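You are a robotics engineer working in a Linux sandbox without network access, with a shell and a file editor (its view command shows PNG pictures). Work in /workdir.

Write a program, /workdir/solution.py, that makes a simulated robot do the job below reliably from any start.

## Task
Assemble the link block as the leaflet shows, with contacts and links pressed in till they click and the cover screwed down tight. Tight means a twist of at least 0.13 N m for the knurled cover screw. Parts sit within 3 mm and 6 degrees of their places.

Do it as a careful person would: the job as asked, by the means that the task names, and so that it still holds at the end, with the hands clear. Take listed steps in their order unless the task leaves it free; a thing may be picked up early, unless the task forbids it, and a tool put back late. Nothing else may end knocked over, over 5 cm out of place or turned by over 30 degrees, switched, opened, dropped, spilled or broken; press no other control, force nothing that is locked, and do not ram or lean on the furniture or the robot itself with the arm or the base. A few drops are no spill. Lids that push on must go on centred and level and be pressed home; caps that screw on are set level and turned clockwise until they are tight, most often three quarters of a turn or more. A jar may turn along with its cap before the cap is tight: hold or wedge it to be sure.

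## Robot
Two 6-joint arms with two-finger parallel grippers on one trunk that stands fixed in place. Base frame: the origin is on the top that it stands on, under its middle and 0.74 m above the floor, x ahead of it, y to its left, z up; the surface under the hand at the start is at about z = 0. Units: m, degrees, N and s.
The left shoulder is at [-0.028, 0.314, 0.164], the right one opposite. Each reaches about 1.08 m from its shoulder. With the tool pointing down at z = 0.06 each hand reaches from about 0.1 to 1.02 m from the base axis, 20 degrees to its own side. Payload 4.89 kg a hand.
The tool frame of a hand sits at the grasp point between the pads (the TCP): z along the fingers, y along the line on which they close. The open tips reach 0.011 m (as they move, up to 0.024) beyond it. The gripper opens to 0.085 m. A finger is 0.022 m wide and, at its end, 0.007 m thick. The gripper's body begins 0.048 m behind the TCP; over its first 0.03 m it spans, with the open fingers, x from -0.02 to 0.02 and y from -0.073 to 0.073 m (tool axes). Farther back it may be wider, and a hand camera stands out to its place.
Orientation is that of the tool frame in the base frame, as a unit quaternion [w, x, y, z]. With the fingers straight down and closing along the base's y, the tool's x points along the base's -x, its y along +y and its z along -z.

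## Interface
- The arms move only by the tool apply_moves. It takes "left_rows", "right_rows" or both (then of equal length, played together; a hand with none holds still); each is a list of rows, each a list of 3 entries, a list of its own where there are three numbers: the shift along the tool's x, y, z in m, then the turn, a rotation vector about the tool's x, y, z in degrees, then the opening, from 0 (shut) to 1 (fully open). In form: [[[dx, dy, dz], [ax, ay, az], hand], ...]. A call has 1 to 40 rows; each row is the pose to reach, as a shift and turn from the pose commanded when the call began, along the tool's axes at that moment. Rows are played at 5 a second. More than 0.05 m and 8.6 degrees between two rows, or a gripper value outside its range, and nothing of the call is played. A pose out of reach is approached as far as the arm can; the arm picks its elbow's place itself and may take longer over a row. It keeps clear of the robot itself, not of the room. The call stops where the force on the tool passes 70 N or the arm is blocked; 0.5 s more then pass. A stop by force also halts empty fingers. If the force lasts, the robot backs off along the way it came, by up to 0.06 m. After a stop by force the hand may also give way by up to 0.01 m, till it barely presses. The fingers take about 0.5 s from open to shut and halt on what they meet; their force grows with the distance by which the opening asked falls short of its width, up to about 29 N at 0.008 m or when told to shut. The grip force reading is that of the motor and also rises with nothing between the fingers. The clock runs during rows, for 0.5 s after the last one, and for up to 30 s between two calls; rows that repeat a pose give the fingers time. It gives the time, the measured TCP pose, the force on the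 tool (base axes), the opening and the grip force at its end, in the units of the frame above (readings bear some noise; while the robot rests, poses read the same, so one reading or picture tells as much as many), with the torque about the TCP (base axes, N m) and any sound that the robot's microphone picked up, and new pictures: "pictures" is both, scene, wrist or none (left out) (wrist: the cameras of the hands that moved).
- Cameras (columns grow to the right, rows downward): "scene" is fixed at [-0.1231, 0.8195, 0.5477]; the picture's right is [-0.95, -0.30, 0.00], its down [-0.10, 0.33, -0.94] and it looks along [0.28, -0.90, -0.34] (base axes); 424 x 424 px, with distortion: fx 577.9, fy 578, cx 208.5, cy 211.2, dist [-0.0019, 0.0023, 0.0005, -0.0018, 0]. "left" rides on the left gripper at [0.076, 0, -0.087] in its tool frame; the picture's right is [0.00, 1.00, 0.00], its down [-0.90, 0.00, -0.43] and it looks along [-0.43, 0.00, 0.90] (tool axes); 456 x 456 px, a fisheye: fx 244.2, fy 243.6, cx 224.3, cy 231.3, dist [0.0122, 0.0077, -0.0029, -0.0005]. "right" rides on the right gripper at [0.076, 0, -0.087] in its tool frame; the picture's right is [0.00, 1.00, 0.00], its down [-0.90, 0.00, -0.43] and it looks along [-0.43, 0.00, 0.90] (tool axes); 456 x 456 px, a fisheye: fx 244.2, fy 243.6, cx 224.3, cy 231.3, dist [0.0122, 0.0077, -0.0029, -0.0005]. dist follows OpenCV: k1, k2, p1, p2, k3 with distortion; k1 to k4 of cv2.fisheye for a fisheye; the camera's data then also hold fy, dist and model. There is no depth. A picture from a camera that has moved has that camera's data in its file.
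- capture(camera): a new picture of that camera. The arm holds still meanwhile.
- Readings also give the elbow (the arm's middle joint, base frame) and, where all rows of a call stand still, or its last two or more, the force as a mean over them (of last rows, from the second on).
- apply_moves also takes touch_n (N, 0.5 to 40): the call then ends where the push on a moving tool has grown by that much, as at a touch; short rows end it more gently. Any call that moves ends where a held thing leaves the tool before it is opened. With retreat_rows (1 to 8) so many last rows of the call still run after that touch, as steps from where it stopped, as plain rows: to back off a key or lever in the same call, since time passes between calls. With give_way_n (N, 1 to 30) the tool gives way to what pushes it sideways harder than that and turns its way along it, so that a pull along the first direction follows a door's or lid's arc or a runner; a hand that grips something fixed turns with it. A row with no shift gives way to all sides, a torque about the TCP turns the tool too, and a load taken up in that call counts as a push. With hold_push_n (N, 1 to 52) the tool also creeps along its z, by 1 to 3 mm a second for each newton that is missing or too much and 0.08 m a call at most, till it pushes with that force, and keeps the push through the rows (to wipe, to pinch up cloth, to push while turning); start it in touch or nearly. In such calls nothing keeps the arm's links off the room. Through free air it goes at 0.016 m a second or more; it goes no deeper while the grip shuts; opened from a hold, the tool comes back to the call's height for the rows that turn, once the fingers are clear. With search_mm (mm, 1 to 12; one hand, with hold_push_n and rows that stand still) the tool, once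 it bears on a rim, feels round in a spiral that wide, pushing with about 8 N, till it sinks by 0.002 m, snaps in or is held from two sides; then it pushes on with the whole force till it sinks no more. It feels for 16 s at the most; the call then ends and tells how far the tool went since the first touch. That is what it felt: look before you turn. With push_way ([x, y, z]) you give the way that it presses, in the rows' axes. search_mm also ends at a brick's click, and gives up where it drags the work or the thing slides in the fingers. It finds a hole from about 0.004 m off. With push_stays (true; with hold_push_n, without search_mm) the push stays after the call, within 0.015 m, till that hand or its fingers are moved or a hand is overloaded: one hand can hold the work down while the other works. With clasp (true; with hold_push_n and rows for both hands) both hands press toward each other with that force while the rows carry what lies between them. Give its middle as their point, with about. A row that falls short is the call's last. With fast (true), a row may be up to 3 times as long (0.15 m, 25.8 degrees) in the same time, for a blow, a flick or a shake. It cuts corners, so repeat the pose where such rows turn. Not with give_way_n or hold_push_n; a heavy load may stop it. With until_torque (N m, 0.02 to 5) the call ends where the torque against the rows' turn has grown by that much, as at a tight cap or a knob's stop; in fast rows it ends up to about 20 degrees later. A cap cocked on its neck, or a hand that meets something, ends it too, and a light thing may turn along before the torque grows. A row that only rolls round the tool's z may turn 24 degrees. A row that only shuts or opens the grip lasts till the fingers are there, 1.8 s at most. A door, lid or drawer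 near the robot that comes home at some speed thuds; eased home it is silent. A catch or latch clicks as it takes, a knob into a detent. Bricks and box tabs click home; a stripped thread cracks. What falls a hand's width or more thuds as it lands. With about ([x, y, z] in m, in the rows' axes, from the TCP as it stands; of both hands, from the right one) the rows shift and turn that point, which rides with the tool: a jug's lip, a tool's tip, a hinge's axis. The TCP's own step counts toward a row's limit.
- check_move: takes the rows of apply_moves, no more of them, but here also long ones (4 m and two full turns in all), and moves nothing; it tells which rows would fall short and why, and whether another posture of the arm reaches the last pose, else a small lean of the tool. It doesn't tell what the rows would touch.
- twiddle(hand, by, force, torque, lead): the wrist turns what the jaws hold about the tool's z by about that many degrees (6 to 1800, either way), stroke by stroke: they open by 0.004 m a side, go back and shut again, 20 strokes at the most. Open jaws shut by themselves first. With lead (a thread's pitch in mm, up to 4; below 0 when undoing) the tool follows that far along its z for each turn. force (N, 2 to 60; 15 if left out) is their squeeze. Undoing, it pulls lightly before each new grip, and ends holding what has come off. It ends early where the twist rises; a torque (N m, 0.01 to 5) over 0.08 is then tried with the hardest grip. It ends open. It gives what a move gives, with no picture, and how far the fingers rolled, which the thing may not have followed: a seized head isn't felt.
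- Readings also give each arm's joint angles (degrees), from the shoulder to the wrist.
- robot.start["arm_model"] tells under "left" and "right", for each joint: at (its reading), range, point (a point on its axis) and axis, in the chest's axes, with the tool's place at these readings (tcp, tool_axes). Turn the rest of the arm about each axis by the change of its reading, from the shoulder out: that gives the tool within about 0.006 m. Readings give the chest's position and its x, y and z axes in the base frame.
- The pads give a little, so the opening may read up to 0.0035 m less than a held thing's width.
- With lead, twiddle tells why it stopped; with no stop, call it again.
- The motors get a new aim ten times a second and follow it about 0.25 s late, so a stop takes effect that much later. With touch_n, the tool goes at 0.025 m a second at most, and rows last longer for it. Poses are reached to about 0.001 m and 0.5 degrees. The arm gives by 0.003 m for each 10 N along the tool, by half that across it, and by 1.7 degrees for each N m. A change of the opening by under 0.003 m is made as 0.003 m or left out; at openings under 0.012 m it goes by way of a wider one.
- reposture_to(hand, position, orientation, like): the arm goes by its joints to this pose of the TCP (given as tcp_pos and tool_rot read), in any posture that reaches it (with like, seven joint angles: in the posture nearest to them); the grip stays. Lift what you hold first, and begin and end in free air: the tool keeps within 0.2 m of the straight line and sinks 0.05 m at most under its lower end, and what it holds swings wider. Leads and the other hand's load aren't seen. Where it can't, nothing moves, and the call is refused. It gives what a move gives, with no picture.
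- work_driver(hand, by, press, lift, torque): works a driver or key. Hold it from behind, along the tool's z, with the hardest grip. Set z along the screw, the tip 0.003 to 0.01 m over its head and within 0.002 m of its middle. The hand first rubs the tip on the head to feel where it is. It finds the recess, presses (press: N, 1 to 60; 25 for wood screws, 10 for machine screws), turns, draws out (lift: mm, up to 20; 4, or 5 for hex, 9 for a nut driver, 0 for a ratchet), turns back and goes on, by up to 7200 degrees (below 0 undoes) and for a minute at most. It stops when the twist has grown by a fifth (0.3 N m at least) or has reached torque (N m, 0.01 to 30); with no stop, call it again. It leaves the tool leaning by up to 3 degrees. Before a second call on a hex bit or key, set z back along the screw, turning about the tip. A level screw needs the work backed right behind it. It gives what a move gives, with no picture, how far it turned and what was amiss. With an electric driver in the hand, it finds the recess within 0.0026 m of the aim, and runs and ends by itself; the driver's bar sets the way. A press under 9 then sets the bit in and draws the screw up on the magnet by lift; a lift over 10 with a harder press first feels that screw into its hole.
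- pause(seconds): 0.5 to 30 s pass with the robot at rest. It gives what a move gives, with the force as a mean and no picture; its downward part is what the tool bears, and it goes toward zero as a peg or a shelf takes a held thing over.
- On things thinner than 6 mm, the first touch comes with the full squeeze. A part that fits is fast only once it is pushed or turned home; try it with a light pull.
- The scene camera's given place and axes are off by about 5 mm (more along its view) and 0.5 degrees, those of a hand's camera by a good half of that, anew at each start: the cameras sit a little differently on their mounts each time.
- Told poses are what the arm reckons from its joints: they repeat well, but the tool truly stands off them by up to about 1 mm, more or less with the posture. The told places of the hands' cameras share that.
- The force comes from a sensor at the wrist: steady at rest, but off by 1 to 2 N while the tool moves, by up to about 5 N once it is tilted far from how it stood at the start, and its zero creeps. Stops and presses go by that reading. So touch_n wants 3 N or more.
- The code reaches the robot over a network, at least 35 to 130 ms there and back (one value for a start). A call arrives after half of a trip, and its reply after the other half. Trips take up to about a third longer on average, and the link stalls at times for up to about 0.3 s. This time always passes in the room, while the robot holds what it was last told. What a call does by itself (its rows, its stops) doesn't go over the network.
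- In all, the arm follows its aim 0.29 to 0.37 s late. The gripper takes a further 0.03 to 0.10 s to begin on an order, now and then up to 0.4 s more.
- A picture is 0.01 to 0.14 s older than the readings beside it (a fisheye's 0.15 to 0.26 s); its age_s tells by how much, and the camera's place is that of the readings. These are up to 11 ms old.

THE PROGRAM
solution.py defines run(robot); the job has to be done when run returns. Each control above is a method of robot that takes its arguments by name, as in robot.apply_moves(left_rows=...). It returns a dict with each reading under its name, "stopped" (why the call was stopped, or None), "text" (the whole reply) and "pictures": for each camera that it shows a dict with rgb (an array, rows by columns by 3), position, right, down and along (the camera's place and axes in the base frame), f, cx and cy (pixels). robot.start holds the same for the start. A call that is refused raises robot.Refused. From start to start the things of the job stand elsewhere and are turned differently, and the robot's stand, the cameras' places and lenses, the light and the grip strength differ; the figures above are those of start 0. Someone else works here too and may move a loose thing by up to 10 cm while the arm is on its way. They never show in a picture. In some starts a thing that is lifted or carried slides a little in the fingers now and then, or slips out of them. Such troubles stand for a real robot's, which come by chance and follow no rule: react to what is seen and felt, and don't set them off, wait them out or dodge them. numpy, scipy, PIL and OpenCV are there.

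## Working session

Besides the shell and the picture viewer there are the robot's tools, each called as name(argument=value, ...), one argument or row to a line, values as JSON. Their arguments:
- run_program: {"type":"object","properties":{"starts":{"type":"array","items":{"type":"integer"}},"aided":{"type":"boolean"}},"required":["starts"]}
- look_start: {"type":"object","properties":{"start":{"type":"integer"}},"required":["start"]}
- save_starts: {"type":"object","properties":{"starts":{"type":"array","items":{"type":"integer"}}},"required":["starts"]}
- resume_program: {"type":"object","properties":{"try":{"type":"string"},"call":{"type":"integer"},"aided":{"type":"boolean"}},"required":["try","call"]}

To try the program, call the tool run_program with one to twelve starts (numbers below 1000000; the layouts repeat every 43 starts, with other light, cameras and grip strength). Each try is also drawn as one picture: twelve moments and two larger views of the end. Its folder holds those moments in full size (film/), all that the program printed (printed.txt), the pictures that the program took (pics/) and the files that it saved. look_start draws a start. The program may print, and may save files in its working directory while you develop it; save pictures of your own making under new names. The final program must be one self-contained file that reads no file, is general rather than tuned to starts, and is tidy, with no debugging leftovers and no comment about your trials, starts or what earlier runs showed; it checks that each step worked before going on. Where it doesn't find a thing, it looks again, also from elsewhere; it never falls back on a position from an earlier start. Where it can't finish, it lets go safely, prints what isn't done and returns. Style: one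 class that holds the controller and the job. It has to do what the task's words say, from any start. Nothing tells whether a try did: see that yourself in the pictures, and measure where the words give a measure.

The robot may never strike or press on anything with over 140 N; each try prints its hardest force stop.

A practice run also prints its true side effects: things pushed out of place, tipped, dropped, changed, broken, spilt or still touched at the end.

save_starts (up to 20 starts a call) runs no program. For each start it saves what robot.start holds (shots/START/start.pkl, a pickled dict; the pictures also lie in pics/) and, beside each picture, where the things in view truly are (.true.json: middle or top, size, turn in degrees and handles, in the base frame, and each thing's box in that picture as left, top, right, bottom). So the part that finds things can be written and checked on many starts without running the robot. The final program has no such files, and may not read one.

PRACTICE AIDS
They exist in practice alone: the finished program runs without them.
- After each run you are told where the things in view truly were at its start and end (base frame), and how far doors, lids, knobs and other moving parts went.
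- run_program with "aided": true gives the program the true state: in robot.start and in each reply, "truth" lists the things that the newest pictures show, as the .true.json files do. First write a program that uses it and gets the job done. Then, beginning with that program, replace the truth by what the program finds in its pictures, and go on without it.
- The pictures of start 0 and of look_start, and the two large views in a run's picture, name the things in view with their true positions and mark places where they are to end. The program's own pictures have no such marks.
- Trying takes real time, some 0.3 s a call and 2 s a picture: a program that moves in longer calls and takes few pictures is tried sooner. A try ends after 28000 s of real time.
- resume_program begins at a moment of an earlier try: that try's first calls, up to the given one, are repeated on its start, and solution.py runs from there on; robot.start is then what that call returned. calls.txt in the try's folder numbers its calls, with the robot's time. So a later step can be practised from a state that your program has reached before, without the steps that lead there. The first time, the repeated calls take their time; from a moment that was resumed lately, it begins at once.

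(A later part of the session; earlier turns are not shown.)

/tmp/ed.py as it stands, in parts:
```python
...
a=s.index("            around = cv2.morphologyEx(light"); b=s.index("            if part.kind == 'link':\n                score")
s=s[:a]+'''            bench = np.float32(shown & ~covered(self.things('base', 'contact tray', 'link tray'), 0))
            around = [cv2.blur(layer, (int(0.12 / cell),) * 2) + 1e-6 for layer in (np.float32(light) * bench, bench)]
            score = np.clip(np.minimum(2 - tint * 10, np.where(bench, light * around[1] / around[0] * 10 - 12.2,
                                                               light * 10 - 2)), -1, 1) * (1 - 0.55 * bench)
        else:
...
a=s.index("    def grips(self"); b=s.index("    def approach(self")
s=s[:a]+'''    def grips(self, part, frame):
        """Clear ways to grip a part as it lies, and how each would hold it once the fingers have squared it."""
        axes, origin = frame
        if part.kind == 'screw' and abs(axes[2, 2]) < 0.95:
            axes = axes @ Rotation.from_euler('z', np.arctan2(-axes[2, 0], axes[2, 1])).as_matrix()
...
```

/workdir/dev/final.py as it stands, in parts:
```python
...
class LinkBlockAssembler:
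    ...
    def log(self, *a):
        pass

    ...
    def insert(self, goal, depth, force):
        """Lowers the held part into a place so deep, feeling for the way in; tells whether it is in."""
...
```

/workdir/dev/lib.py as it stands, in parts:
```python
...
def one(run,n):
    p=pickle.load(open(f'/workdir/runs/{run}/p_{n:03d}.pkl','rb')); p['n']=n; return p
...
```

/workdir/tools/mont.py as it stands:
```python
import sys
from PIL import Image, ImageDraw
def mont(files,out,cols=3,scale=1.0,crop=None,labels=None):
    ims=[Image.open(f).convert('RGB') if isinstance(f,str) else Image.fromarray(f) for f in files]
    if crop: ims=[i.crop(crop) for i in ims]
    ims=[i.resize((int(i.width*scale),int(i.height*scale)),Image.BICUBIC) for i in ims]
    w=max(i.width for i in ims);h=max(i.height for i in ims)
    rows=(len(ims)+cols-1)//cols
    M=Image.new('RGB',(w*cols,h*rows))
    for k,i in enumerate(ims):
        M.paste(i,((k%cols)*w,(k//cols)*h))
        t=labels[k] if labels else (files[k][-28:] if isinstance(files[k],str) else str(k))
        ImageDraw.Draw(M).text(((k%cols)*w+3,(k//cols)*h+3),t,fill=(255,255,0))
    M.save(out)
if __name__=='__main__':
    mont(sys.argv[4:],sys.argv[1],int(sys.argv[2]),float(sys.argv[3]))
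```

View /workdir/runs/030_start14/film.png

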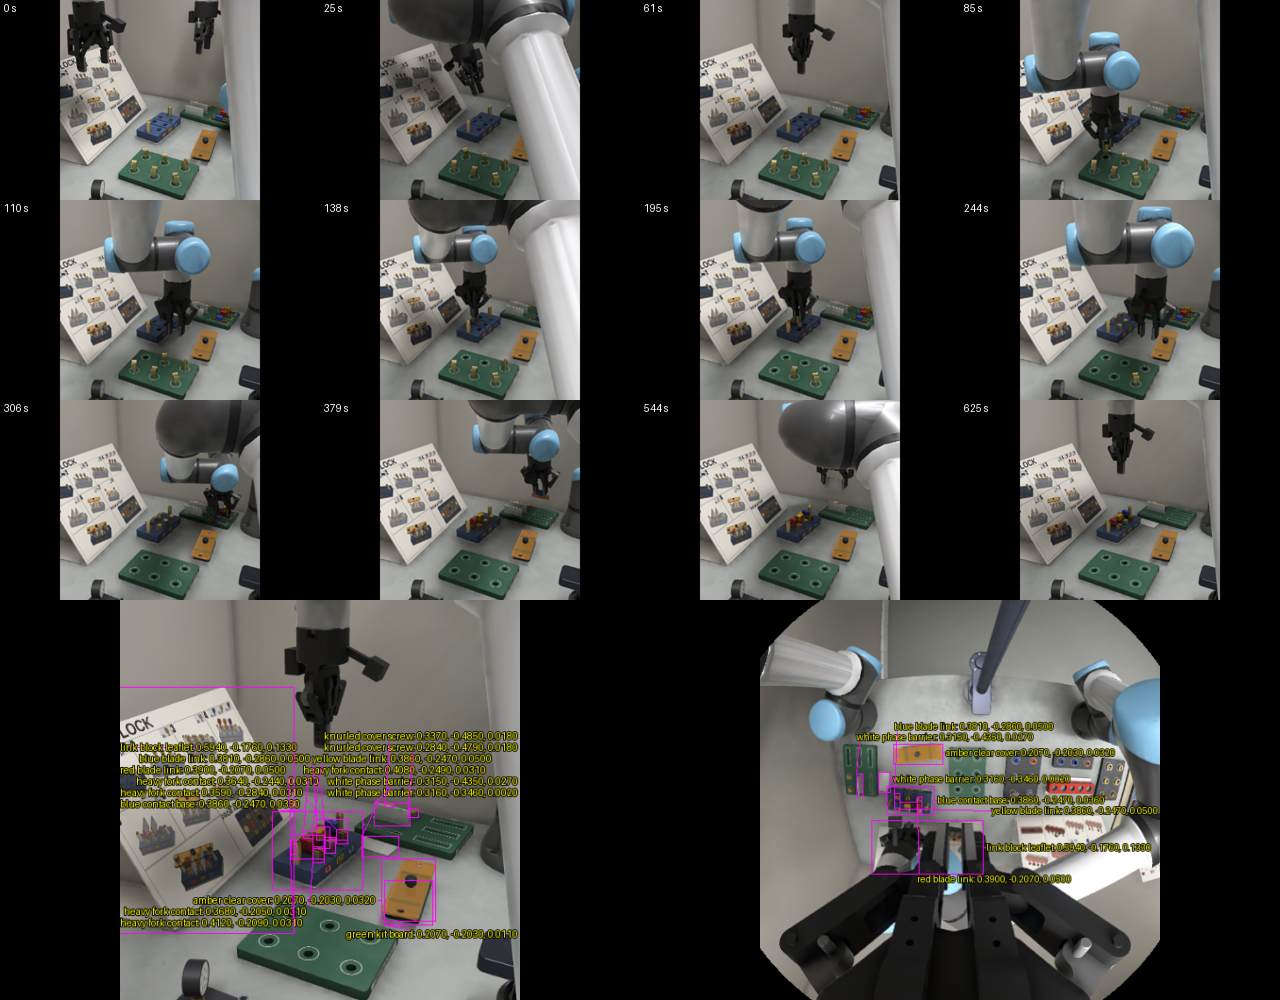

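```bash
cd /workdir && awk '/#14[89] |#15[0-9] |#16[0-7] /' runs/030_start14/log.txt | cut -c1-200; echo ...; awk '/^#22[0-9] /{f=1} f' runs/030_start14/log.txt | grep -v "check" | cut -c1-250 | head -90
```

```text
#148 t269.4 move<rise<press [ 360.6 -283.2   66.6] F [-0.2 -0.2  0.2] o 0.0252 0.  
#149 t270.5 move<press<click_home [ 359.  -282.7   66.6] F [-0.1  0.   0.2] o 0. 17.2  
#150 t274.5 feel<lower<press [ 359.3 -282.6   51. ] F [-0.1 -0.7  2.3] o 0. 17.1 {'touch_n': 30} ['heard: snap', "stopped in row 16 (left hand): TOUCH"]
#151 t275.8 move<press<click_home [ 359.4 -282.7   67.2] F [-0.5 -0.1 -0.6] o 0. 17.6  
#152 t277.3 move<rise<travel [ 360.4 -282.   124.7] F [-0.6  0.  -0.4] o 0. 18.1  
#153 t279.1 move<travel<hover [ 300.9 -397.4  122.5] F [0.  0.2 0.9] o 0. 17.6  
#154 check left hand would fall short: row 6, 7, 8, 9, 10 (row 6: the arm would meet the other arm; short by 0.047 m and 
#155 check every row is in reach
#156 t282.6 move<travel<hover [ 305.1 -439.8  125.5] F [-0.7  0.2  0.5] o 0.0148 0.1  
#157 t284.3 move<travel<hover [ 304.1 -439.8   70.2] F [-0.1 -0.6  0.7] o 0.0148 0.  
#158 t285.4 move<slide_tray<fit_links [ 305.1 -439.    59.7] F [-0.3  0.6  1. ] o 0.0148 0.  
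#159 t288.4 feel<lower<slide_tray [ 305.  -438.8   23.5] F [-0.6  0.2  0.9] o 0.0148 0.1 {'touch_n': 8} 
#160 t289.7 fingers<slide_tray<fit_links [ 305.  -439.1   23.6] F [-0.6 -1.3  0.9] o 0.0033 19.1  
#161 t290.9 feel<slide_tray<fit_links [ 308.9 -439.8   23.9] F [-3.9  0.2  2.5] o 0.003 18.9 {'touch_n': 12} 
#162 t292.2 fingers<slide_tray<fit_links [ 309.9 -439.3   23.3] F [-0.9  0.1  0.2] o 0.0148 0.1  
#163 t294.4 move<rise<travel [ 310.3 -438.9  125.3] F [-0.7 -0.2  0.5] o 0.0148 0.  
#164 t298.1 move<travel<hover [ 285.4 -394.5  124.9] F [-0.1 -0.9  0.8] o 0.0148 0.  
#165 check every row is in reach
#166 t299.5 move<travel<hover [ 206.9 -430.2  125.6] F [-0.4 -0.7  0.9] o 0.0359 0.  
#167 t301.2 move<travel<hover [ 206.5 -430.6   70.7] F [-0.6 -0.7  1.1] o 0.0359 0.1  
...
#220 t396.8 move<press<click_home [ 381.5 -284.9   80.7] F [-0.3 -0.1  0.1] o 0. 19.2  
#222 t398.4 move<rise<travel [ 381.6 -284.9  124.4] F [ 0.  -0.5  0. ] o 0.0851 0.1  
#223 t400.0 move<travel<hover [ 313.  -396.7  124.2] F [-0.4  0.1  0.6] o 0.0851 0.  
#224 t401.7 move<travel<hover [ 314.  -398.    70.7] F [-0.5  0.2  0.8] o 0.0851 0.1  
   >> confirm link tray [ 0.258  -0.4373  0.     -6.9086] 0.4706
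#225 t402.8 move<take<pick [ 313.9 -398.    70.7] F [-0.4  0.3  0.7] o 0.0851 0.  
#226 t406.3 feel<lower<take [ 312.9 -398.2   19.3] F [-0.1  0.3  0.7] o 0.0851 0. {'touch_n': 6} 
#227 t408.1 fingers<take<pick [ 312.9 -398.3   19.6] F [0.2 0.3 0.9] o 0.0759 23.5  
#228 t410.0 feel<take<pick [ 313. -398.   39.] F [-0.6 -0.1 -0.5] o 0.0759 23.4 {'touch_n': 15} 
#229 t411.9 move<rise<take [ 312.8 -398.1  125. ] F [-0.7  0.2 -0.6] o 0.0759 23.9  
#230 t413.6 move<travel<hover [ 386.5 -235.4  125.1] F [-0.5 -0.7  0.8] o 0.0759 23.6  
#231 t415.1 move<travel<hover [ 386.7 -235.2  110. ] F [-0.3 -0.1  0.6] o 0.0759 24.1  
      held white phase barrier [-0.8  0.4 -8. ] yaw -96. tilt 0.
   >> confirm base [ 0.3846 -0.2474  0.     -6.3835] 0.3719
#232 t416.2 move<install<bring_barrier [ 387.1 -227.3  110.5] F [-1.  -0.1  0.3] o 0.0759 23.3  
#233 t417.7 move<insert<install [ 387.  -227.7   64. ] F [-1.7  1.5  9.6] o 0.0759 23.5  
#234 t418.8 feel<lower<insert [ 387.1 -228.1   64. ] F [-0.6 -0.6  2. ] o 0.0759 24.5 {'touch_n': 5} ["stopped in row 2 (left hand): TOUCH"]
#235 t436.0 insert<install<bring_barrier [ 388.4 -222.    64. ] F [-3.7  1.5  9.1] o 0.0759 24.2 {'hold_push_n': 9, 'search_mm': 6, 'push_way': [0.0011719097629482535, -0.004315667693587594, 0.9999900007699408]} ['the left tool went since the first t
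   >> insert [0.0016 0.0054 0.026  0.0598 0.0854] 0. 0.
#236 t437.7 move<rise<install [ 389.3 -221.6  120.6] F [-0.2 -0.1 -0.5] o 0.0759 23.6  
#237 t438.8 move<rise<travel [ 390.1 -221.2  121.6] F [-0.9 -0.1 -0.7] o 0.0759 24.1  
#238 t439.9 move<travel<hover [ 385.9 -237.2  121.6] F [-0.3  0.3  0. ] o 0.0759 23.7  
#239 t441.4 move<travel<hover [ 386.2 -237.3  107.6] F [-0.3  0.1  0.7] o 0.0759 23.6  
      held white phase barrier [ 0.3 -0.2 -8.4] yaw -96. tilt 1.
   >> confirm base [ 0.3851 -0.2457  0.0001 -6.4163] 0.3176
#240 t442.5 move<install<bring_barrier [ 387.6 -225.9  106.5] F [-0.3 -0.4  0.2] o 0.0759 23.7  
#241 t444.0 move<insert<install [ 387.4 -226.4   63.3] F [-2.1  2.  10.4] o 0.0759 23.9  
#242 t445.1 feel<lower<insert [ 387.4 -226.5   63.2] F [-0.1 -0.6  1.7] o 0.0759 23.9 {'touch_n': 5} ["stopped in row 3 (left hand): TOUCH"]
#243 t462.5 insert<install<bring_barrier [ 389.2 -220.2   63.3] F [-4.1 -0.9  8.4] o 0.0759 24.1 {'hold_push_n': 9, 'search_mm': 6, 'push_way': [0.0013341133996389693, -0.0014901266607661651, 0.9999979998299855]} ['the left tool went since the first 
   >> insert [0.0019 0.0056 0.0252 0.0922 0.3326] 0. 0.
#244 t464.1 move<rise<install [ 390.1 -219.1  121.2] F [-0.6 -0.4 -0.5] o 0.0759 24.  
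#245 t465.2 move<travel<hover [ 385.9 -235.7  122.2] F [-0.3  0.3  0.9] o 0.0759 24.1  
#246 t466.7 move<travel<hover [ 385.9 -235.5  107.8] F [0.1 0.  1. ] o 0.0759 23.5  
      held white phase barrier [-0.5  0.1 -9.2] yaw -97. tilt 3.
   >> confirm base [ 0.3848 -0.2469 -0.0001 -6.1336] 0.5469
#247 t467.8 move<install<bring_barrier [ 386.9 -226.   106. ] F [ 0.1 -0.4  0.3] o 0.0759 23.8  
#248 t469.3 move<insert<install [ 387.1 -226.7   62.8] F [-1.8  2.5 10.6] o 0.0759 23.9  
#249 t470.5 feel<lower<insert [ 387.2 -227.2   62.6] F [-0.2 -0.7  1.8] o 0.0759 23.9 {'touch_n': 5} ["stopped in row 3 (left hand): TOUCH"]
#250 t487.8 insert<install<bring_barrier [ 380.7 -225.5   62.4] F [-0.2 -4.6  8.8] o 0.0759 23.8 {'hold_push_n': 9, 'search_mm': 6, 'push_way': [-0.00015601310510082842, -0.0028242372359278175, 0.9999959996639718]} ['the left tool went since the firs
   >> insert [-0.0062  0.0015  0.0245 -0.3505  0.467 ] 0. 0.
#251 t489.4 move<rise<install [ 380.7 -223.4  120. ] F [-0.2  0.2  0.1] o 0.0759 23.7  
#252 t490.5 move<rise<travel [ 380.2 -222.6  122.1] F [-0.3  0.3 -0.1] o 0.0759 23.9  
#253 t492.4 move<travel<put_back [ 313.2 -396.6  120.3] F [-0.3  0.2  0.3] o 0.0759 23.6  
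#254 t493.7 move<travel<put_back [ 313.2 -396.3   55.2] F [-0.6  0.4  0.8] o 0.0759 23.6  
#255 t494.8 move<insert<put_back [ 313.2 -396.5   38.1] F [0.  0.1 0.8] o 0.0759 24.1  
#256 t496.6 feel<lower<insert [ 313.2 -396.6   27.7] F [-0.4 -0.4  1.3] o 0.0759 23.8 {'touch_n': 5} ["stopped in row 6 (left hand): TOUCH"]
#257 t503.3 insert<put_back<install [ 316.5 -397.3   17.4] F [-0.1 -0.3  2.4] o 0.0759 23.6 {'hold_push_n': 9, 'search_mm': 6, 'push_way': [-0.00829510588752636, 0.0033380305619684393, 0.9999600235860843]} ['the left tool went since the first touch: 
   >> insert [ 0.0037  0.0003 -0.0016  0.2618 -0.3141] 0. 1.
#258 t504.4 fingers<release<put_back [ 316.5 -397.3   17.3] F [ 0.3 -0.5  1.3] o 0.0847 0.  
#259 t506.5 move<rise<put_back [ 316.2 -397.3  124.6] F [-0.2  0.2  0. ] o 0.0847 0.  
#260 t510.4 move<travel<survey [ 359.8 -199.9  228.9] F [-0.3  0.   0.8] o 0.0847 0.  
   >> search contact tray [ 0.2832 -0.0318 -0.     -0.1741] 0.9533
   >> search link tray [ 0.2613 -0.4363 -0.0023 -6.9812] 0.7563
   >> search cover [ 0.2071 -0.2012 -0.      4.7956] 0.8571
#262 t515.0 move<travel<look_at [ 316.3 -446.2  170. ] F [ 0.1 -0.6  1.2] o 0. 17.9  
#264 t517.1 move<travel<look_at [ 205.8 -470.4  109.5] F [ 0.  -0.8  1.3] o 0. 18.  
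#266 t519.3 move<travel<look_at [ 315.  -380.8  110.2] F [-0.5 -0.8  0.9] o 0. 17.7  
#268 t521.4 move<travel<look_at [ 425.7 -471.   109.9] F [ 0.  -0.9  1.2] o 0. 18.  
   >> locate [ 0.3155 -0.4015] [ 0.3159 -0.3979  0.0485] [ 0.0168  0.1405 -0.9899] [-0.9928  0.1202  0.0002] 0.6273
#269 t525.3 move<retrieve<fit_parts [ 270.2 -199.6  149.5] F [ 0.2 -0.4  0.5] o 0. 17.4  
   >> plan [  0.3163  -0.3942   0.0089 -96.9028   0.    ] 0.076 0. 0.9998 [  0.3126  -0.3995   0.0086 -96.9086   8.1356] 1.
#272 t526.9 move<retrieve<fit_parts [ 270.1 -199.8  150.2] F [ 0.2 -0.5  0.4] o 0.0851 0.1  
#273 t528.8 move<retrieve<fit_parts [ 316.4 -394.1  149.7] F [-0.3  0.2  0.2] o 0.0851 0.  
#274 t529.9 move<take<retrieve [ 316.4 -394.   149.9] F [-0.4  0.5  0.2] o 0.0851 0.  
#275 t538.0 feel<lower<take [ 315.9 -394.1    8.7] F [0.4 0.1 0.8] o 0.0851 0.1 {'touch_n': 6} 
#276 t539.8 fingers<take<retrieve [ 316.2 -394.3    9.2] F [-0.2  0.   3.4] o 0.0759 23.6  
#277 t541.9 feel<take<retrieve [ 316.3 -394.3   28.3] F [ 0.1 -0.1 -0.2] o 0.0759 23.7 {'touch_n': 15} 
#278 t543.8 move<rise<take [ 316.  -394.3  125. ] F [-0.5  0.2  0. ] o 0.0759 23.8  
#279 t544.9 move<retrieve<fit_parts [ 316.7 -394.1  150.2] F [-0.2 -0.2  0.4] o 0.0759 23.5  
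#280 t546.8 move<retrieve<fit_parts [ 270.1 -199.5  149.7] F [ 0.2 -0.8  0.3] o 0.0759 23.6  
#281 t547.9 move<retrieve<fit_parts [ 270.2 -199.9  149.7] F [ 0.3 -0.8  0.3] o 0.0759 23.7  
#282 t549.7 move<retrieve<fit_parts [ 313.3 -399.1  149.4] F [-0.6  0.   1. ] o 0.0759 23.8  
#283 t551.8 move<insert<retrieve [ 312.3 -399.3   30.2] F [-0.1 -0.4  0.8] o 0.0759 23.9  
#284 t553.8 feel<lower<insert [ 312.7 -400.    19.2] F [-0.2 -0.5  1.8] o 0.0759 24.2 {'touch_n': 4} ["stopped in row 7 (left hand): TOUCH"]
#285 t571.0 insert<retrieve<fit_parts [ 313.7 -394.    19.1] F [-4.2 -1.   8.8] o 0.0759 24.1 {'hold_push_n': 9, 'search_mm': 6, 'push_way': [0.14115275147059114, -0.002968184027409712, 0.9899833789694961]} ['the left tool went since the first touch:
   >> insert [ 0.0011  0.0056  0.0105 -0.0798  0.3115] 0. 0.
#286 t572.8 fingers<release<retrieve [ 313.8 -393.9   19.1] F [-0.2 -0.6  1. ] o 0.0847 0.  
#287 t575.0 move<rise<retrieve [ 315.9 -393.   145.3] F [ 0.2 -0.3  0.1] o 0.0847 0.  
#288 t576.9 move<retrieve<fit_parts [ 270.7 -199.8  146.9] F [ 0.  -0.5  0.2] o 0.0847 0.2  
#290 t579.5 move<travel<look_at [ 315.4 -442.6  166.9] F [-0.4  0.   0.8] o 0. 19.8  
#292 t581.5 move<travel<look_at [ 205.1 -414.9  107.5] F [ 0.5 -1.4  1.5] o 0. 19.9  
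#294 t583.7 move<travel<look_at [ 314.1 -325.3  108.8] F [-0.1 -0.9  1. ] o 0. 19.  
#296 t585.9 move<travel<look_at [ 424.3 -415.   108.8] F [-0.8 -0.6  1. ] o 0. 19.4  
   >> locate [ 0.314 -0.346] [ 0.3122 -0.364   0.0017] [0.1162 0.9932 0.0042] [-0.9932  0.1162 -0.0058] 0.1577
#298 t589.7 move<travel<look_at [ 190.7 -486.8  108.8] F [ 0.4 -0.6  1. ] o 0. 19.5  
#300 t591.7 move<travel<look_at [ 301.  -487.1  109.2] F [-0.3 -0.6  1. ] o 0. 19.2  
#302 t593.7 move<travel<look_at [ 410.8 -486.4  109.3] F [-0.9 -0.4  0.8] o 0. 19.5  
   >> locate [ 0.3005 -0.508 ] [ 0.273  -0.5095  0.0112] [0.4228 0.5462 0.7231] [-0.9009  0.3394  0.2704] 0.1343
#303 t596.0 move<rise<travel [ 410.6 -486.4  124.7] F [-0.1 -0.6  0.5] o 0. 19.1  
#304 t599.7 move<travel<locate [ 361.3 -199.3  229.4] F [-0.2 -0.1  0.4] o 0. 20.1  
```

```bash
cd /workdir && tail -22 runs/030_start13/log.txt | cut -c1-250; echo; awk '/^#2[4-9][0-9] /{f=1} f' runs/030_start10/log.txt | grep "locate \[\|plan\|>> insert\|insert<" | cut -c1-200 | head -70
```

```text
#170 t319.4 move<press<click_home [ 329.7 -240.9   80.3] F [ 0.  -0.1 -0.7] o 0. 35.  
#171 check every row is in reach
#172 t320.9 move<rise<travel [ 329.9 -241.   124.9] F [ 0.   0.  -0.6] o 0.036 0.  
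#173 t322.6 move<travel<hover [ 285.8 -376.9  124.7] F [ 0.1  0.2 -1.2] o 0.036 0.1  
#174 t324.3 move<travel<hover [ 285.8 -377.5   69.7] F [ 0.   0.  -0.8] o 0.036 0.  
   >> confirm link tray [ 0.332  -0.43    0.0002 -7.6968] 0.6154
#175 t325.4 move<take<pick [ 285.8 -377.6   69.7] F [-0.1  0.4 -0.7] o 0.036 0.  
#176 t328.7 feel<lower<take [ 286.3 -377.5   25.7] F [ 0.1  0.2 -0.6] o 0.036 0. {'touch_n': 6} 
#177 t330.2 fingers<take<pick [ 286.3 -377.5   25.9] F [-0.2  0.1 -0.3] o 0.024 43.5  
#178 t332.3 feel<take<pick [ 286.1 -377.3   45.2] F [ 0.3 -0.2 -1.7] o 0.024 44.1 {'touch_n': 15} 
#179 t334.0 move<rise<take [ 286.2 -377.4  125.4] F [ 0.2 -0.2 -1.9] o 0.024 43.1  
#180 t335.5 move<travel<hover [ 325.4 -280.3  125. ] F [ 0.1 -0.1 -1.6] o 0.024 44.2  
#181 t337.0 move<travel<hover [ 325.5 -280.8   99.4] F [ 0.1  0.  -1.1] o 0.024 43.8  
      held blue blade link [ 5.6 -0.6 13.3] yaw -96. tilt 16.
   >> confirm base [ 0.3301 -0.2403 -0.0005 -5.5265] 0.4228
#182 t338.1 move<install<bring_link [ 326.6 -280.6   99.7] F [ 0.2 -0.3 -1.3] o 0.024 44.1  
#183 t339.2 move<insert<install [ 326.3 -280.6   81.9] F [ 0.5  0.1 -1.1] o 0.024 43.4  
#184 t340.6 feel<lower<insert [ 326.5 -281.    80.5] F [-0.4 -0.2 -0.3] o 0.024 44. {'touch_n': 8} ["stopped in row 4 (left hand): TOUCH"]
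#185 t359.0 insert<install<bring_link [ 332.4 -284.7   69.5] F [ 3.7 -0.9 11.2] o 0. 33.8 {'hold_push_n': 15, 'search_mm': 6, 'push_way': [0.3414590238370035, -0.004386552705640895, 0.9398864256896371]} ['the left tool went since the first touch: [0.
#186 t360.2 move<rise<retrieve [ 329.9 -284.6  115.1] F [-0.2  0.1 -1.8] o 0. 35.  ['stopped in row 3 (left hand): the held thing left the tool; the commanded pose is now the measured one']
#187 t361.3 move<rise<travel [ 329.9 -284.5  124.6] F [-0.1 -0.2 -1.9] o 0. 35.4  
#188 t364.8 move<travel<withdraw [ 359.4 -200.3  230.1] F [-0.3 -0.5 -0.7] o 0. 35.2  

#252 t499.9 move<insert<install [ 370.7 -221.5   63.9] F [-2.4  1.3 12.8] o 0.0759 38.1  
#254 t518.3 insert<install<bring_barrier [ 364.9 -220.7   64. ] F [-0.5 -3.5  9.4] o 0.0759 38.1 {'hold_push_n': 9, 'search_mm': 6, 'push_way': [-0.002794513318914338, -0.0004317702982013572, 0.999996
   >> insert [-0.006   0.0007  0.0268 -0.0239  0.7329] 0. 0.
#260 t526.3 move<insert<install [ 370.8 -219.9   63.8] F [-1.2  0.9 15.2] o 0.0759 37.7  
#262 t544.7 insert<install<bring_barrier [ 370.8 -213.5   63.6] F [-6.1 -1.1  9.9] o 0.0759 38. {'hold_push_n': 9, 'search_mm': 6, 'push_way': [-0.0063385328225460695, -0.005271116699165558, 0.9999660
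   >> insert [ 0.0003  0.0065  0.0264 -0.0797 -0.1419] 0. 0.
#267 t551.6 move<insert<install [ 370.8 -217.9   63.6] F [-0.8  1.9 14. ] o 0.0759 37.8  
#269 t570.0 insert<install<bring_barrier [ 371.2 -212.    63.7] F [-6.9 -1.5 10. ] o 0.0759 38.2 {'hold_push_n': 9, 'search_mm': 6, 'push_way': [-0.0011788623977861362, -0.0016144420634088105, 0.99999
   >> insert [0.0014 0.006  0.0265 0.0282 0.1354] 0. 0.
#273 t575.7 move<insert<put_back [ 359.9 -378.6   37.6] F [-0.4  1.   1.9] o 0.0759 38.  
#275 t584.5 insert<put_back<install [ 357.5 -381.8   18.4] F [0.3 0.1 3.2] o 0.0759 37.9 {'hold_push_n': 9, 'search_mm': 6, 'push_way': [0.0035131964692175655, -0.008221439291445429, 0.999960031894548
   >> insert [-0.0004 -0.0023  0.0003 -1.0971 -0.3235] 0. 1.
   >> locate [ 0.3575 -0.3865] [ 0.3587 -0.3784  0.0066] [ 0.0186 -0.108   0.994 ] [ 0.9902  0.1398 -0.0033] 0.5748
#299 t624.2 move<insert<install [ 370.5 -220.5   63.1] F [-1.1  2.2 11.2] o 0.0759 37.5  
#301 t642.6 insert<install<bring_barrier [ 364.2 -220.    63.1] F [-0.5 -5.   8.2] o 0.0759 37.6 {'hold_push_n': 9, 'search_mm': 6, 'push_way': [-0.0016163458980221763, 0.0011782521459592348, 0.999997
   >> insert [-0.0064  0.0002  0.0258  0.0402  0.8009] 0. 0.
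#307 t650.6 move<insert<install [ 370.3 -217.2   62.9] F [-1.1  2.1 11.9] o 0.0759 37.6  
#309 t668.9 insert<install<bring_barrier [ 363.9 -217.3   63.1] F [-1.2 -5.   8.2] o 0.0759 37.6 {'hold_push_n': 9, 'search_mm': 6, 'push_way': [-0.0004380933138758555, 0.0027945952487879915, 0.999995
   >> insert [-0.0057  0.0005  0.0259  0.058   0.6402] 0. 0.
#315 t676.9 move<insert<install [ 370.  -218.    62.9] F [-1.2  1.9 13.4] o 0.0759 38.1  
#317 t695.3 insert<install<bring_barrier [ 363.1 -217.4   62.7] F [ 0.6 -6.2  8.7] o 0.0759 38.3 {'hold_push_n': 9, 'search_mm': 6, 'push_way': [0.0004342818489199492, -0.002795814483599856, 0.9999959
   >> insert [-0.0065  0.0003  0.0254 -0.0954  0.5975] 0. 0.
#321 t701.1 move<insert<put_back [ 358.  -379.7   37.4] F [-0.6 -0.7  1.7] o 0.0759 38.2  
#323 t707.4 insert<put_back<install [ 358.2 -380.6   17.7] F [-0.2 -1.3  1.6] o 0.0759 38. {'hold_push_n': 9, 'search_mm': 6, 'push_way': [-0.008467892075414285, -0.0006005597216605877, 0.999963966416
   >> insert [-0.0003  0.0002 -0.0002  0.202   0.1617] 0. 1.
   >> locate [ 0.359 -0.388] [ 0.3601 -0.3831  0.0472] [-0.0222  0.1241 -0.992 ] [ 0.9916  0.1291 -0.0061] 0.5906
#347 t746.4 move<insert<install [ 370.1 -218.1   63.1] F [-1.4  1.3 10.5] o 0.0759 38.1  
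#349 t764.8 insert<install<bring_barrier [ 370.5 -211.9   63.1] F [-6.1 -1.2 10.8] o 0.0759 37.9 {'hold_push_n': 9, 'search_mm': 6, 'push_way': [0.0032326820959222395, -0.0023564972209136124, 0.999991
   >> insert [ 0.0007  0.0058  0.0257 -0.3764  0.2476] 0. 0.
#354 t771.7 move<insert<install [ 370.4 -217.9   63. ] F [-1.4  1.7 12.2] o 0.0759 37.6  
#356 t790.0 insert<install<bring_barrier [ 364.4 -217.1   62.9] F [-0.8 -5.7  9. ] o 0.0759 37.7 {'hold_push_n': 9, 'search_mm': 6, 'push_way': [0.0011782521459592348, 0.0016163458980221763, 0.9999979
   >> insert [-0.0057  0.0005  0.0256  0.1362  0.8009] 0. 0.
#362 t798.0 move<insert<install [ 369.7 -217.3   63. ] F [-0.5  1.3 11.2] o 0.0759 37.7  
#364 t816.4 insert<install<bring_barrier [ 363.3 -216.9   62.8] F [ 0.  -6.5  8.6] o 0.0759 37.9 {'hold_push_n': 9, 'search_mm': 6, 'push_way': [0.0004380933138758555, -0.0027945952487879915, 0.999995
   >> insert [-0.0062  0.0006  0.0256  0.0835  0.598 ] 0. 0.
#369 t823.3 move<insert<put_back [ 359.4 -379.2   37.6] F [-0.2  0.2  1.6] o 0.0759 37.5  
#371 t829.8 insert<put_back<install [ 359.2 -379.9   17.5] F [-0.7 -0.7  3.9] o 0.0759 37.8 {'hold_push_n': 9, 'search_mm': 6, 'push_way': [-0.009785859313269519, -0.002062391854452345, 0.999949990498
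   >> insert [-0.0003  0.0004 -0.0005  0.1643  0.2595] 0. 1.
   >> locate [ 0.359  -0.3865] [ 0.3601 -0.3767  0.0056] [ 0.0177 -0.1362  0.9905] [0.9911 0.1334 0.0007] 0.5958
#395 t869.6 move<insert<install [ 369.7 -218.4   64. ] F [-3.7 -0.2 12. ] o 0.0759 37.9  
#397 t888.0 insert<install<bring_barrier [ 363.4 -217.5   64. ] F [ 0.7 -6.   9.1] o 0.0759 38. {'hold_push_n': 9, 'search_mm': 6, 'push_way': [0.0004317702982013572, -0.002794513318914338, 0.99999600
   >> insert [-0.0063 -0.0001  0.0268 -0.0714  0.6903] 0. 0.
#403 t896.0 move<insert<install [ 369.7 -217.    63.8] F [-1.1  1.4 14. ] o 0.0759 38.1  
#405 t914.3 insert<install<bring_barrier [ 370.1 -210.7   63.8] F [-5.2 -1.3  9.7] o 0.0759 38. {'hold_push_n': 9, 'search_mm': 6, 'push_way': [-0.006020748795650351, 0.0019309572830671447, 0.99998001
   >> insert [ 0.0003  0.0065  0.0265 -0.1072 -0.3267] 0. 0.
#410 t921.2 move<insert<install [ 370.9 -218.1   65.3] F [-1.6  1.5 18. ] o 0.0759 37.5  
#412 t939.5 insert<install<bring_barrier [ 364.2 -217.1   65.9] F [ 0.6 -6.2 10. ] o 0.0759 37.5 {'hold_push_n': 9, 'search_mm': 6, 'push_way': [0.0032262771679922933, -0.002362738297749003, 0.9999920
   >> insert [-0.0055  0.0005  0.0287 -0.0683  0.8499] 0. 0.
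#416 t945.1 move<insert<put_back [ 359.2 -378.2   37.3] F [ 0.  -0.7  2.1] o 0.0759 37.7  
#418 t953.3 insert<put_back<install [ 362.7 -378.1   21.1] F [-0.5  0.8  2.9] o 0.0759 37. {'hold_push_n': 9, 'search_mm': 6, 'push_way': [-0.005834099179686055, 0.0024420415147057505, 0.9999799996599
   >> insert [ 0.0031  0.0016  0.0032 -0.0217 -0.1839] 0. 1.
   >> locate [ 0.362 -0.382] [ 0.3636 -0.3768  0.048 ] [-0.0016  0.0421 -0.9991] [0.9907 0.1362 0.0041] 0.5848
#442 t992.9 move<insert<install [ 370.6 -218.1   63.8] F [-2.   2.7 12.1] o 0.0759 37.6  
#444 t1011.2 insert<install<bring_barrier [ 371.4 -211.4   63.6] F [-3.3 -0.3  8.5] o 0.0759 38.3 {'hold_push_n': 9, 'search_mm': 6, 'push_way': [0.0011813726911010258, 0.0016131434208435328, 0.999998
   >> insert [ 0.0017  0.0063  0.0263 -0.2251  0.228 ] 0. 0.
#449 t1018.1 move<insert<install [ 371.  -218.    66.6] F [-2.2  1.5 19.4] o 0.0759 38.  
#451 t1036.5 insert<install<bring_barrier [ 364.6 -216.7   66.6] F [ 0.2 -4.7 10.7] o 0.0759 37.5 {'hold_push_n': 9, 'search_mm': 6, 'push_way': [0.0016131434208435328, -0.0011813726911010258, 0.99999
   >> insert [-0.0053  0.0008  0.0294  0.0166  0.5301] 0. 0.
#456 t1043.2 move<insert<install [ 370.2 -217.6   66.2] F [-1.3  1.5 19. ] o 0.0759 38.4  
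#458 t1061.6 insert<install<bring_barrier [ 370.6 -211.3   66.2] F [-3.7 -1.5  9.4] o 0.0759 37.8 {'hold_push_n': 9, 'search_mm': 6, 'push_way': [0.0016150497823585331, -0.0011807674988742682, 0.99999
   >> insert [ 0.0011  0.0063  0.0291 -0.0477  0.0185] 0. 0.
#462 t1067.2 move<insert<put_back [ 364.9 -376.8   38.1] F [-0.3 -0.5  2.5] o 0.0759 37.9  
#464 t1074.1 insert<put_back<install [ 364.1 -376.5   21.3] F [-0.1 -0.5  3.3] o 0.0759 37.7 {'hold_push_n': 9, 'search_mm': 6, 'push_way': [0.0003800072201371827, -0.0056441072380375235, 0.9999839996
   >> insert [ 0.0003  0.0005  0.003   0.2804 -1.3043] 0. 1.
   >> locate [ 0.365  -0.3805] [ 0.3653 -0.377   0.0476] [-0.0087  0.1335 -0.991 ] [0.9896 0.1433 0.0107] 0.6166
   >> plan [  0.3652  -0.3746   0.0159 -81.7587   0.    ] 0.076 0. 0.9893 [  0.3641  -0.3788   0.0156 -82.2527   7.6648] 1.
#490 t1121.9 move<insert<retrieve [ 364.4 -378.9   37.3] F [-0.3 -0.8  2.2] o 0.0759 38.  
#492 t1133.4 insert<retrieve<fit_parts [ 369.9 -378.8   16.6] F [-0.5 -1.7  2.8] o 0.0759 38.1 {'hold_push_n': 9, 'search_mm': 6, 'push_way': [0.1343813382354852, -0.0007357226325675204, 0.99092941960
   >> insert [ 0.0058 -0.0001  0.001  -0.2712 -0.0266] 0. 1.
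   >> locate [ 0.3695 -0.3835] [ 0.3698 -0.3766  0.0063] [ 0.0069 -0.0089  0.9999] [ 0.9937  0.1118 -0.0058] 0.5066
```

```bash
cd /workdir && cat > dev/held.py <<'E'
import sys,glob,re,numpy as np
for pat in sys.argv[1:]:
  for f in sorted(glob.glob(f'/workdir/runs/{pat}/log.txt')):
    out=[];last=''
    for l in open(f):
        if l.startswith('#'): last=l
        m=re.match(r'\s+held (.*?) \[(.*?)\] yaw (\S+) tilt (\S+)',l)
        if m and 'hover' in last:
            v=np.array(m[2].split(),float); k=m[1].split()[-1]
            ref={'contact':3,'link':2.5,'barrier':-8,'cover':-4.5,'screw':3}.get(k,0)
            if abs(v[2]-ref)>2.8 or float(m[4])>=3 or abs(v[0])>2.5: out.append(f"{last.split()[0]} {k} {v} t{m[4]}")
    print(f.split('/')[-2],out)
E
python3 dev/held.py '020_*' '021_*' '030_*' | cut -c1-700
```

```text
020_start10 ['#81 contact [ 1.1 -0.1  6.9] t0.', '#142 link [2.2 0.1 6.9] t1.', '#161 link [1.3 0.3 5.5] t1.', '#180 link [ 5.9  0.1 15.1] t5.', '#195 barrier [1.5 1.3 9.8] t0.', '#216 barrier [4.6 0.3 9.2] t0.']
020_start2 ['#43 contact [0.5 0.1 6.1] t1.', '#62 contact [-1.   0.5  6.5] t0.', '#81 contact [0.2 0.3 6.3] t2.', '#100 contact [1.7 0.4 6.1] t1.', '#142 link [ 3.3 -0.   5.7] t0.', '#161 link [3.1 0.2 5.4] t0.', '#180 link [ 4.  -0.1  5.7] t1.', '#199 barrier [-0.1 -0.3 10.9] t0.', '#219 barrier [ 0.9 -0.1 11. ] t0.']
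020_start4 ['#43 contact [-0.3  0.5  6.2] t1.', '#62 contact [0.2 0.7 6.1] t1.', '#100 contact [0.3 0.2 6.1] t1.', '#142 link [1.6 0.2 7. ] t1.', '#161 link [1.4 0.6 5.6] t0.', '#180 link [1.2 0.6 6.8] t0.', '#199 barrier [-2.3 -0.2 10.6] t0.', '#219 barrier [ 0.7  0.3 11. ] t0.', '#254 screw [0.1 0.3 2.8] t3.', '#280 screw [1.4 1.2 3.8] t5.']
020_start5 ['#31 contact [-0.3 -0.   6.4] t1.', '#50 contact [-0.2 -0.6  6.3] t1.', '#69 contact [-0.   0.1  5.9] t0.', '#88 contact [0. 0. 6.] t1.', '#107 contact [-0.1  0.1  6.7] t1.', '#126 contact [2.3 0.1 7.3] t1.', '#158 link [ 2.4  0.  12.3] t0.', '#177 link [ 0.6 -0.5  5.9] t0.', '#196 link [0.9 0.1 8.6] t1.', '#215 barrier [-0.   0.1 10.7] t0.', '#235 barrier [ 2.3  0.1 10.8] t0.']
020_start6 ['#81 contact [1.6 0.6 6.6] t1.', '#119 contact [1.7 0.4 5.9] t1.', '#142 link [ 2.6 -0.1  6. ] t0.', '#161 link [ 5.2  0.8 10.3] t0.', '#180 link [ 2.5 -0.1  6.1] t1.', '#199 barrier [-0.9  0.1 10.6] t0.', '#218 barrier [-1.5  0.3 10.3] t0.', '#252 screw [2.  0.2 2.8] t3.', '#278 screw [2.6 0.9 3.2] t2.']
020_start7 ['#149 link [0.9 0.3 6.3] t0.', '#168 link [1.1 0.5 5.7] t0.', '#187 link [0.5 0.6 6.3] t0.', '#206 barrier [-0.3  0.3 10.4] t0.', '#226 barrier [ 1.4  0.  10.2] t0.']
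020_start8 ['#24 contact [-0.2  0.9  5.9] t1.', '#52 contact [0.7 0.8 6.1] t0.', '#90 contact [1.  0.3 6. ] t1.', '#109 contact [0.6 0.5 7.4] t1.', '#132 link [2.5 0.5 6.4] t0.', '#151 link [ 5.   0.5 12.8] t0.', '#170 link [ 2.  -0.1  6.3] t1.', '#189 barrier [-1.8  0.3 10.4] t0.', '#208 barrier [-1.5 -0.1 13.3] t1.']
020_start9 ['#24 contact [-0.1 -0.8  6.8] t1.', '#43 contact [-1.7 -0.9  6.8] t1.', '#62 contact [-0.8 -0.1  7.5] t0.', '#81 contact [-1.3 -0.4  6.8] t1.', '#100 contact [-1.  -0.8  7.2] t1.', '#119 contact [-0.8 -0.9  7.1] t0.', '#142 link [ 1.5 -0.5  6.8] t0.', '#161 link [ 1.3 -0.2  6. ] t0.', '#180 link [ 1.2 -1.2  8. ] t1.', '#199 barrier [ 1.2  0.2 12.2] t0.', '#218 barrier [ 3.8  0.1 11.6] t0.', '#237 cover [-1.   0.1 -0.5] t0.']
021_start10 ['#124 link [4.1 0.  9.7] t0.', '#143 link [1.9 0.5 6.8] t1.', '#162 link [ 2.1 -0.3  6.5] t1.', '#181 barrier [-0.2  0.6  5.4] t0.', '#201 barrier [1.7 0.4 6.8] t1.']
021_start11 ['#69 contact [2.1 0.3 6. ] t0.', '#126 contact [0.6 0.3 5.9] t1.', '#149 link [3.1 0.2 5.3] t0.', '#168 link [3.3 0.5 5.7] t0.', '#187 link [ 3.4 -0.2  5.4] t0.', '#206 barrier [1.8 0.6 5.9] t0.', '#226 barrier [ 2.4 -0.   5.6] t0.', '#285 screw [3.  0.1 3. ] t2.']
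021_start13 ['#24 contact [-2.3 -0.2  6. ] t1.', '#62 contact [-1.2  0.1  6.7] t0.', '#119 contact [-0.1  0.   6.2] t0.', '#142 link [-0.1 -0.3  6.7] t1.', '#161 link [ 1.  -0.5  6.3] t0.', '#180 link [ 0.9 -0.2  6.1] t0.', '#199 barrier [-1.5 -0.1  5.6] t0.', '#218 barrier [ 0.3 -0.5  6.5] t0.']
021_start14 ['#31 contact [-1.2 -0.1  5.9] t0.', '#50 contact [-0.7  0.1  6.9] t0.', '#97 contact [-1.5  0.2  6.3] t1.', '#116 contact [-1.3  0.3  6. ] t0.', '#148 link [1.1 0.6 6.8] t1.', '#167 link [ 4.1 -0.3 13.1] t0.', '#186 link [ 1.4 -0.2  7.6] t1.', '#205 barrier [-0.2 -0.6  7.1] t0.', '#225 barrier [0.8 0.1 6.7] t1.', '#283 screw [ 0.2 -0.1  3.4] t3.']
021_start15 ['#24 contact [-0.7  0.1  6.3] t0.', '#43 contact [-0.6 -0.7  6.9] t0.', '#62 contact [-0.8  0.1  6.7] t1.', '#81 contact [-0.7 -0.   6.8] t0.', '#100 contact [-1.1 -0.7  6.9] t0.', '#119 contact [-0.6 -0.3  9.3] t0.', '#142 link [ 2.  -0.3  7.5] t1.', '#161 link [ 1.9 -0.2  9.1] t0.']
021_start2 ['#100 contact [ 0.8 -0.   6. ] t1.', '#180 link [3.1 0.4 4.2] t0.', '#199 barrier [1.4 0.1 6.5] t0.', '#219 barrier [2.8 0.  6.1] t1.']
030_start10 ['#123 contact [ 0.2  0.1 15.4] t0.', '#258 barrier [ 0.1 -0.  -8.4] t3.', '#265 barrier [-0.1 -0.2 -8. ] t4.', '#297 barrier [-1.4 -0.3 -9.4] t5.', '#305 barrier [-1.2  0.1 -8.8] t5.', '#313 barrier [-1.   0.3 -9.7] t6.', '#345 barrier [-1.1 -0.  -8.7] t4.', '#352 barrier [-1.5 -0.6 -8.5] t4.', '#360 barrier [-1.3  0.6 -9.1] t5.', '#393 barrier [-0.7 -0.1 -7.8] t4.', '#401 barrier [-0.9  0.6 -8.5] t5.', '#408 barrier [-0.4 -0.  -7.9] t5.']
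030_start13 ['#181 link [ 5.6 -0.6 13.3] t16.']
030_start14 ['#193 link [ 3.4  0.4 11.5] t0.', '#246 barrier [-0.5  0.1 -9.2] t3.']
030_start2 ['#164 link [ 2.9 -0.3  5.1] t0.', '#248 barrier [-0.2  0.6 -8. ] t3.', '#256 barrier [-0.1 -0.1 -7.7] t4.', '#263 barrier [ 1.   0.4 -8.9] t11.']
```

```bash
cd /workdir && cat > /tmp/a.py <<'E'
import sys; sys.path.insert(0,'/workdir/dev')
from lib import *
ims=[]
for run,n in (('030_start13',181),('030_start13',143),('030_start14',193),('030_start14',174),('030_start10',123),('030_start14',231)):
    try: p=one(run,n)
    except Exception as e: print(run,n,e); continue
    im=p['pic']['rgb'][170:350,134:314]
    ims.append(cv2.resize(im,None,fx=2.5,fy=2.5,interpolation=cv2.INTER_CUBIC))
while len(ims)<6: ims.append(ims[0]*0)
from PIL import Image
Image.fromarray(np.vstack([np.hstack(ims[:3]),np.hstack(ims[3:6])])).save('/workdir/v/a.png')
E
grep -B1 "held.*link" runs/030_start13/log.txt | cut -c1-80; python3 /tmp/a.py
```

```text
#143 t269.3 move<travel<hover [ 333.6 -201.3  100. ] F [ 0.5  0.1 -0.9] o 0.024 
      held red blade link [-0.6 -0.4  3.5] yaw -96. tilt 0.
--
#162 t303.3 move<travel<hover [ 330.2 -240.4   99.4] F [-0.2  0.1 -0.7] o 0.024 
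      held yellow blade link [ 0.4 -0.5  3.5] yaw -6. tilt 1.
--
#181 t337.0 move<travel<hover [ 325.5 -280.8   99.4] F [ 0.1  0.  -1.1] o 0.024 
      held blue blade link [ 5.6 -0.6 13.3] yaw -96. tilt 16.
```

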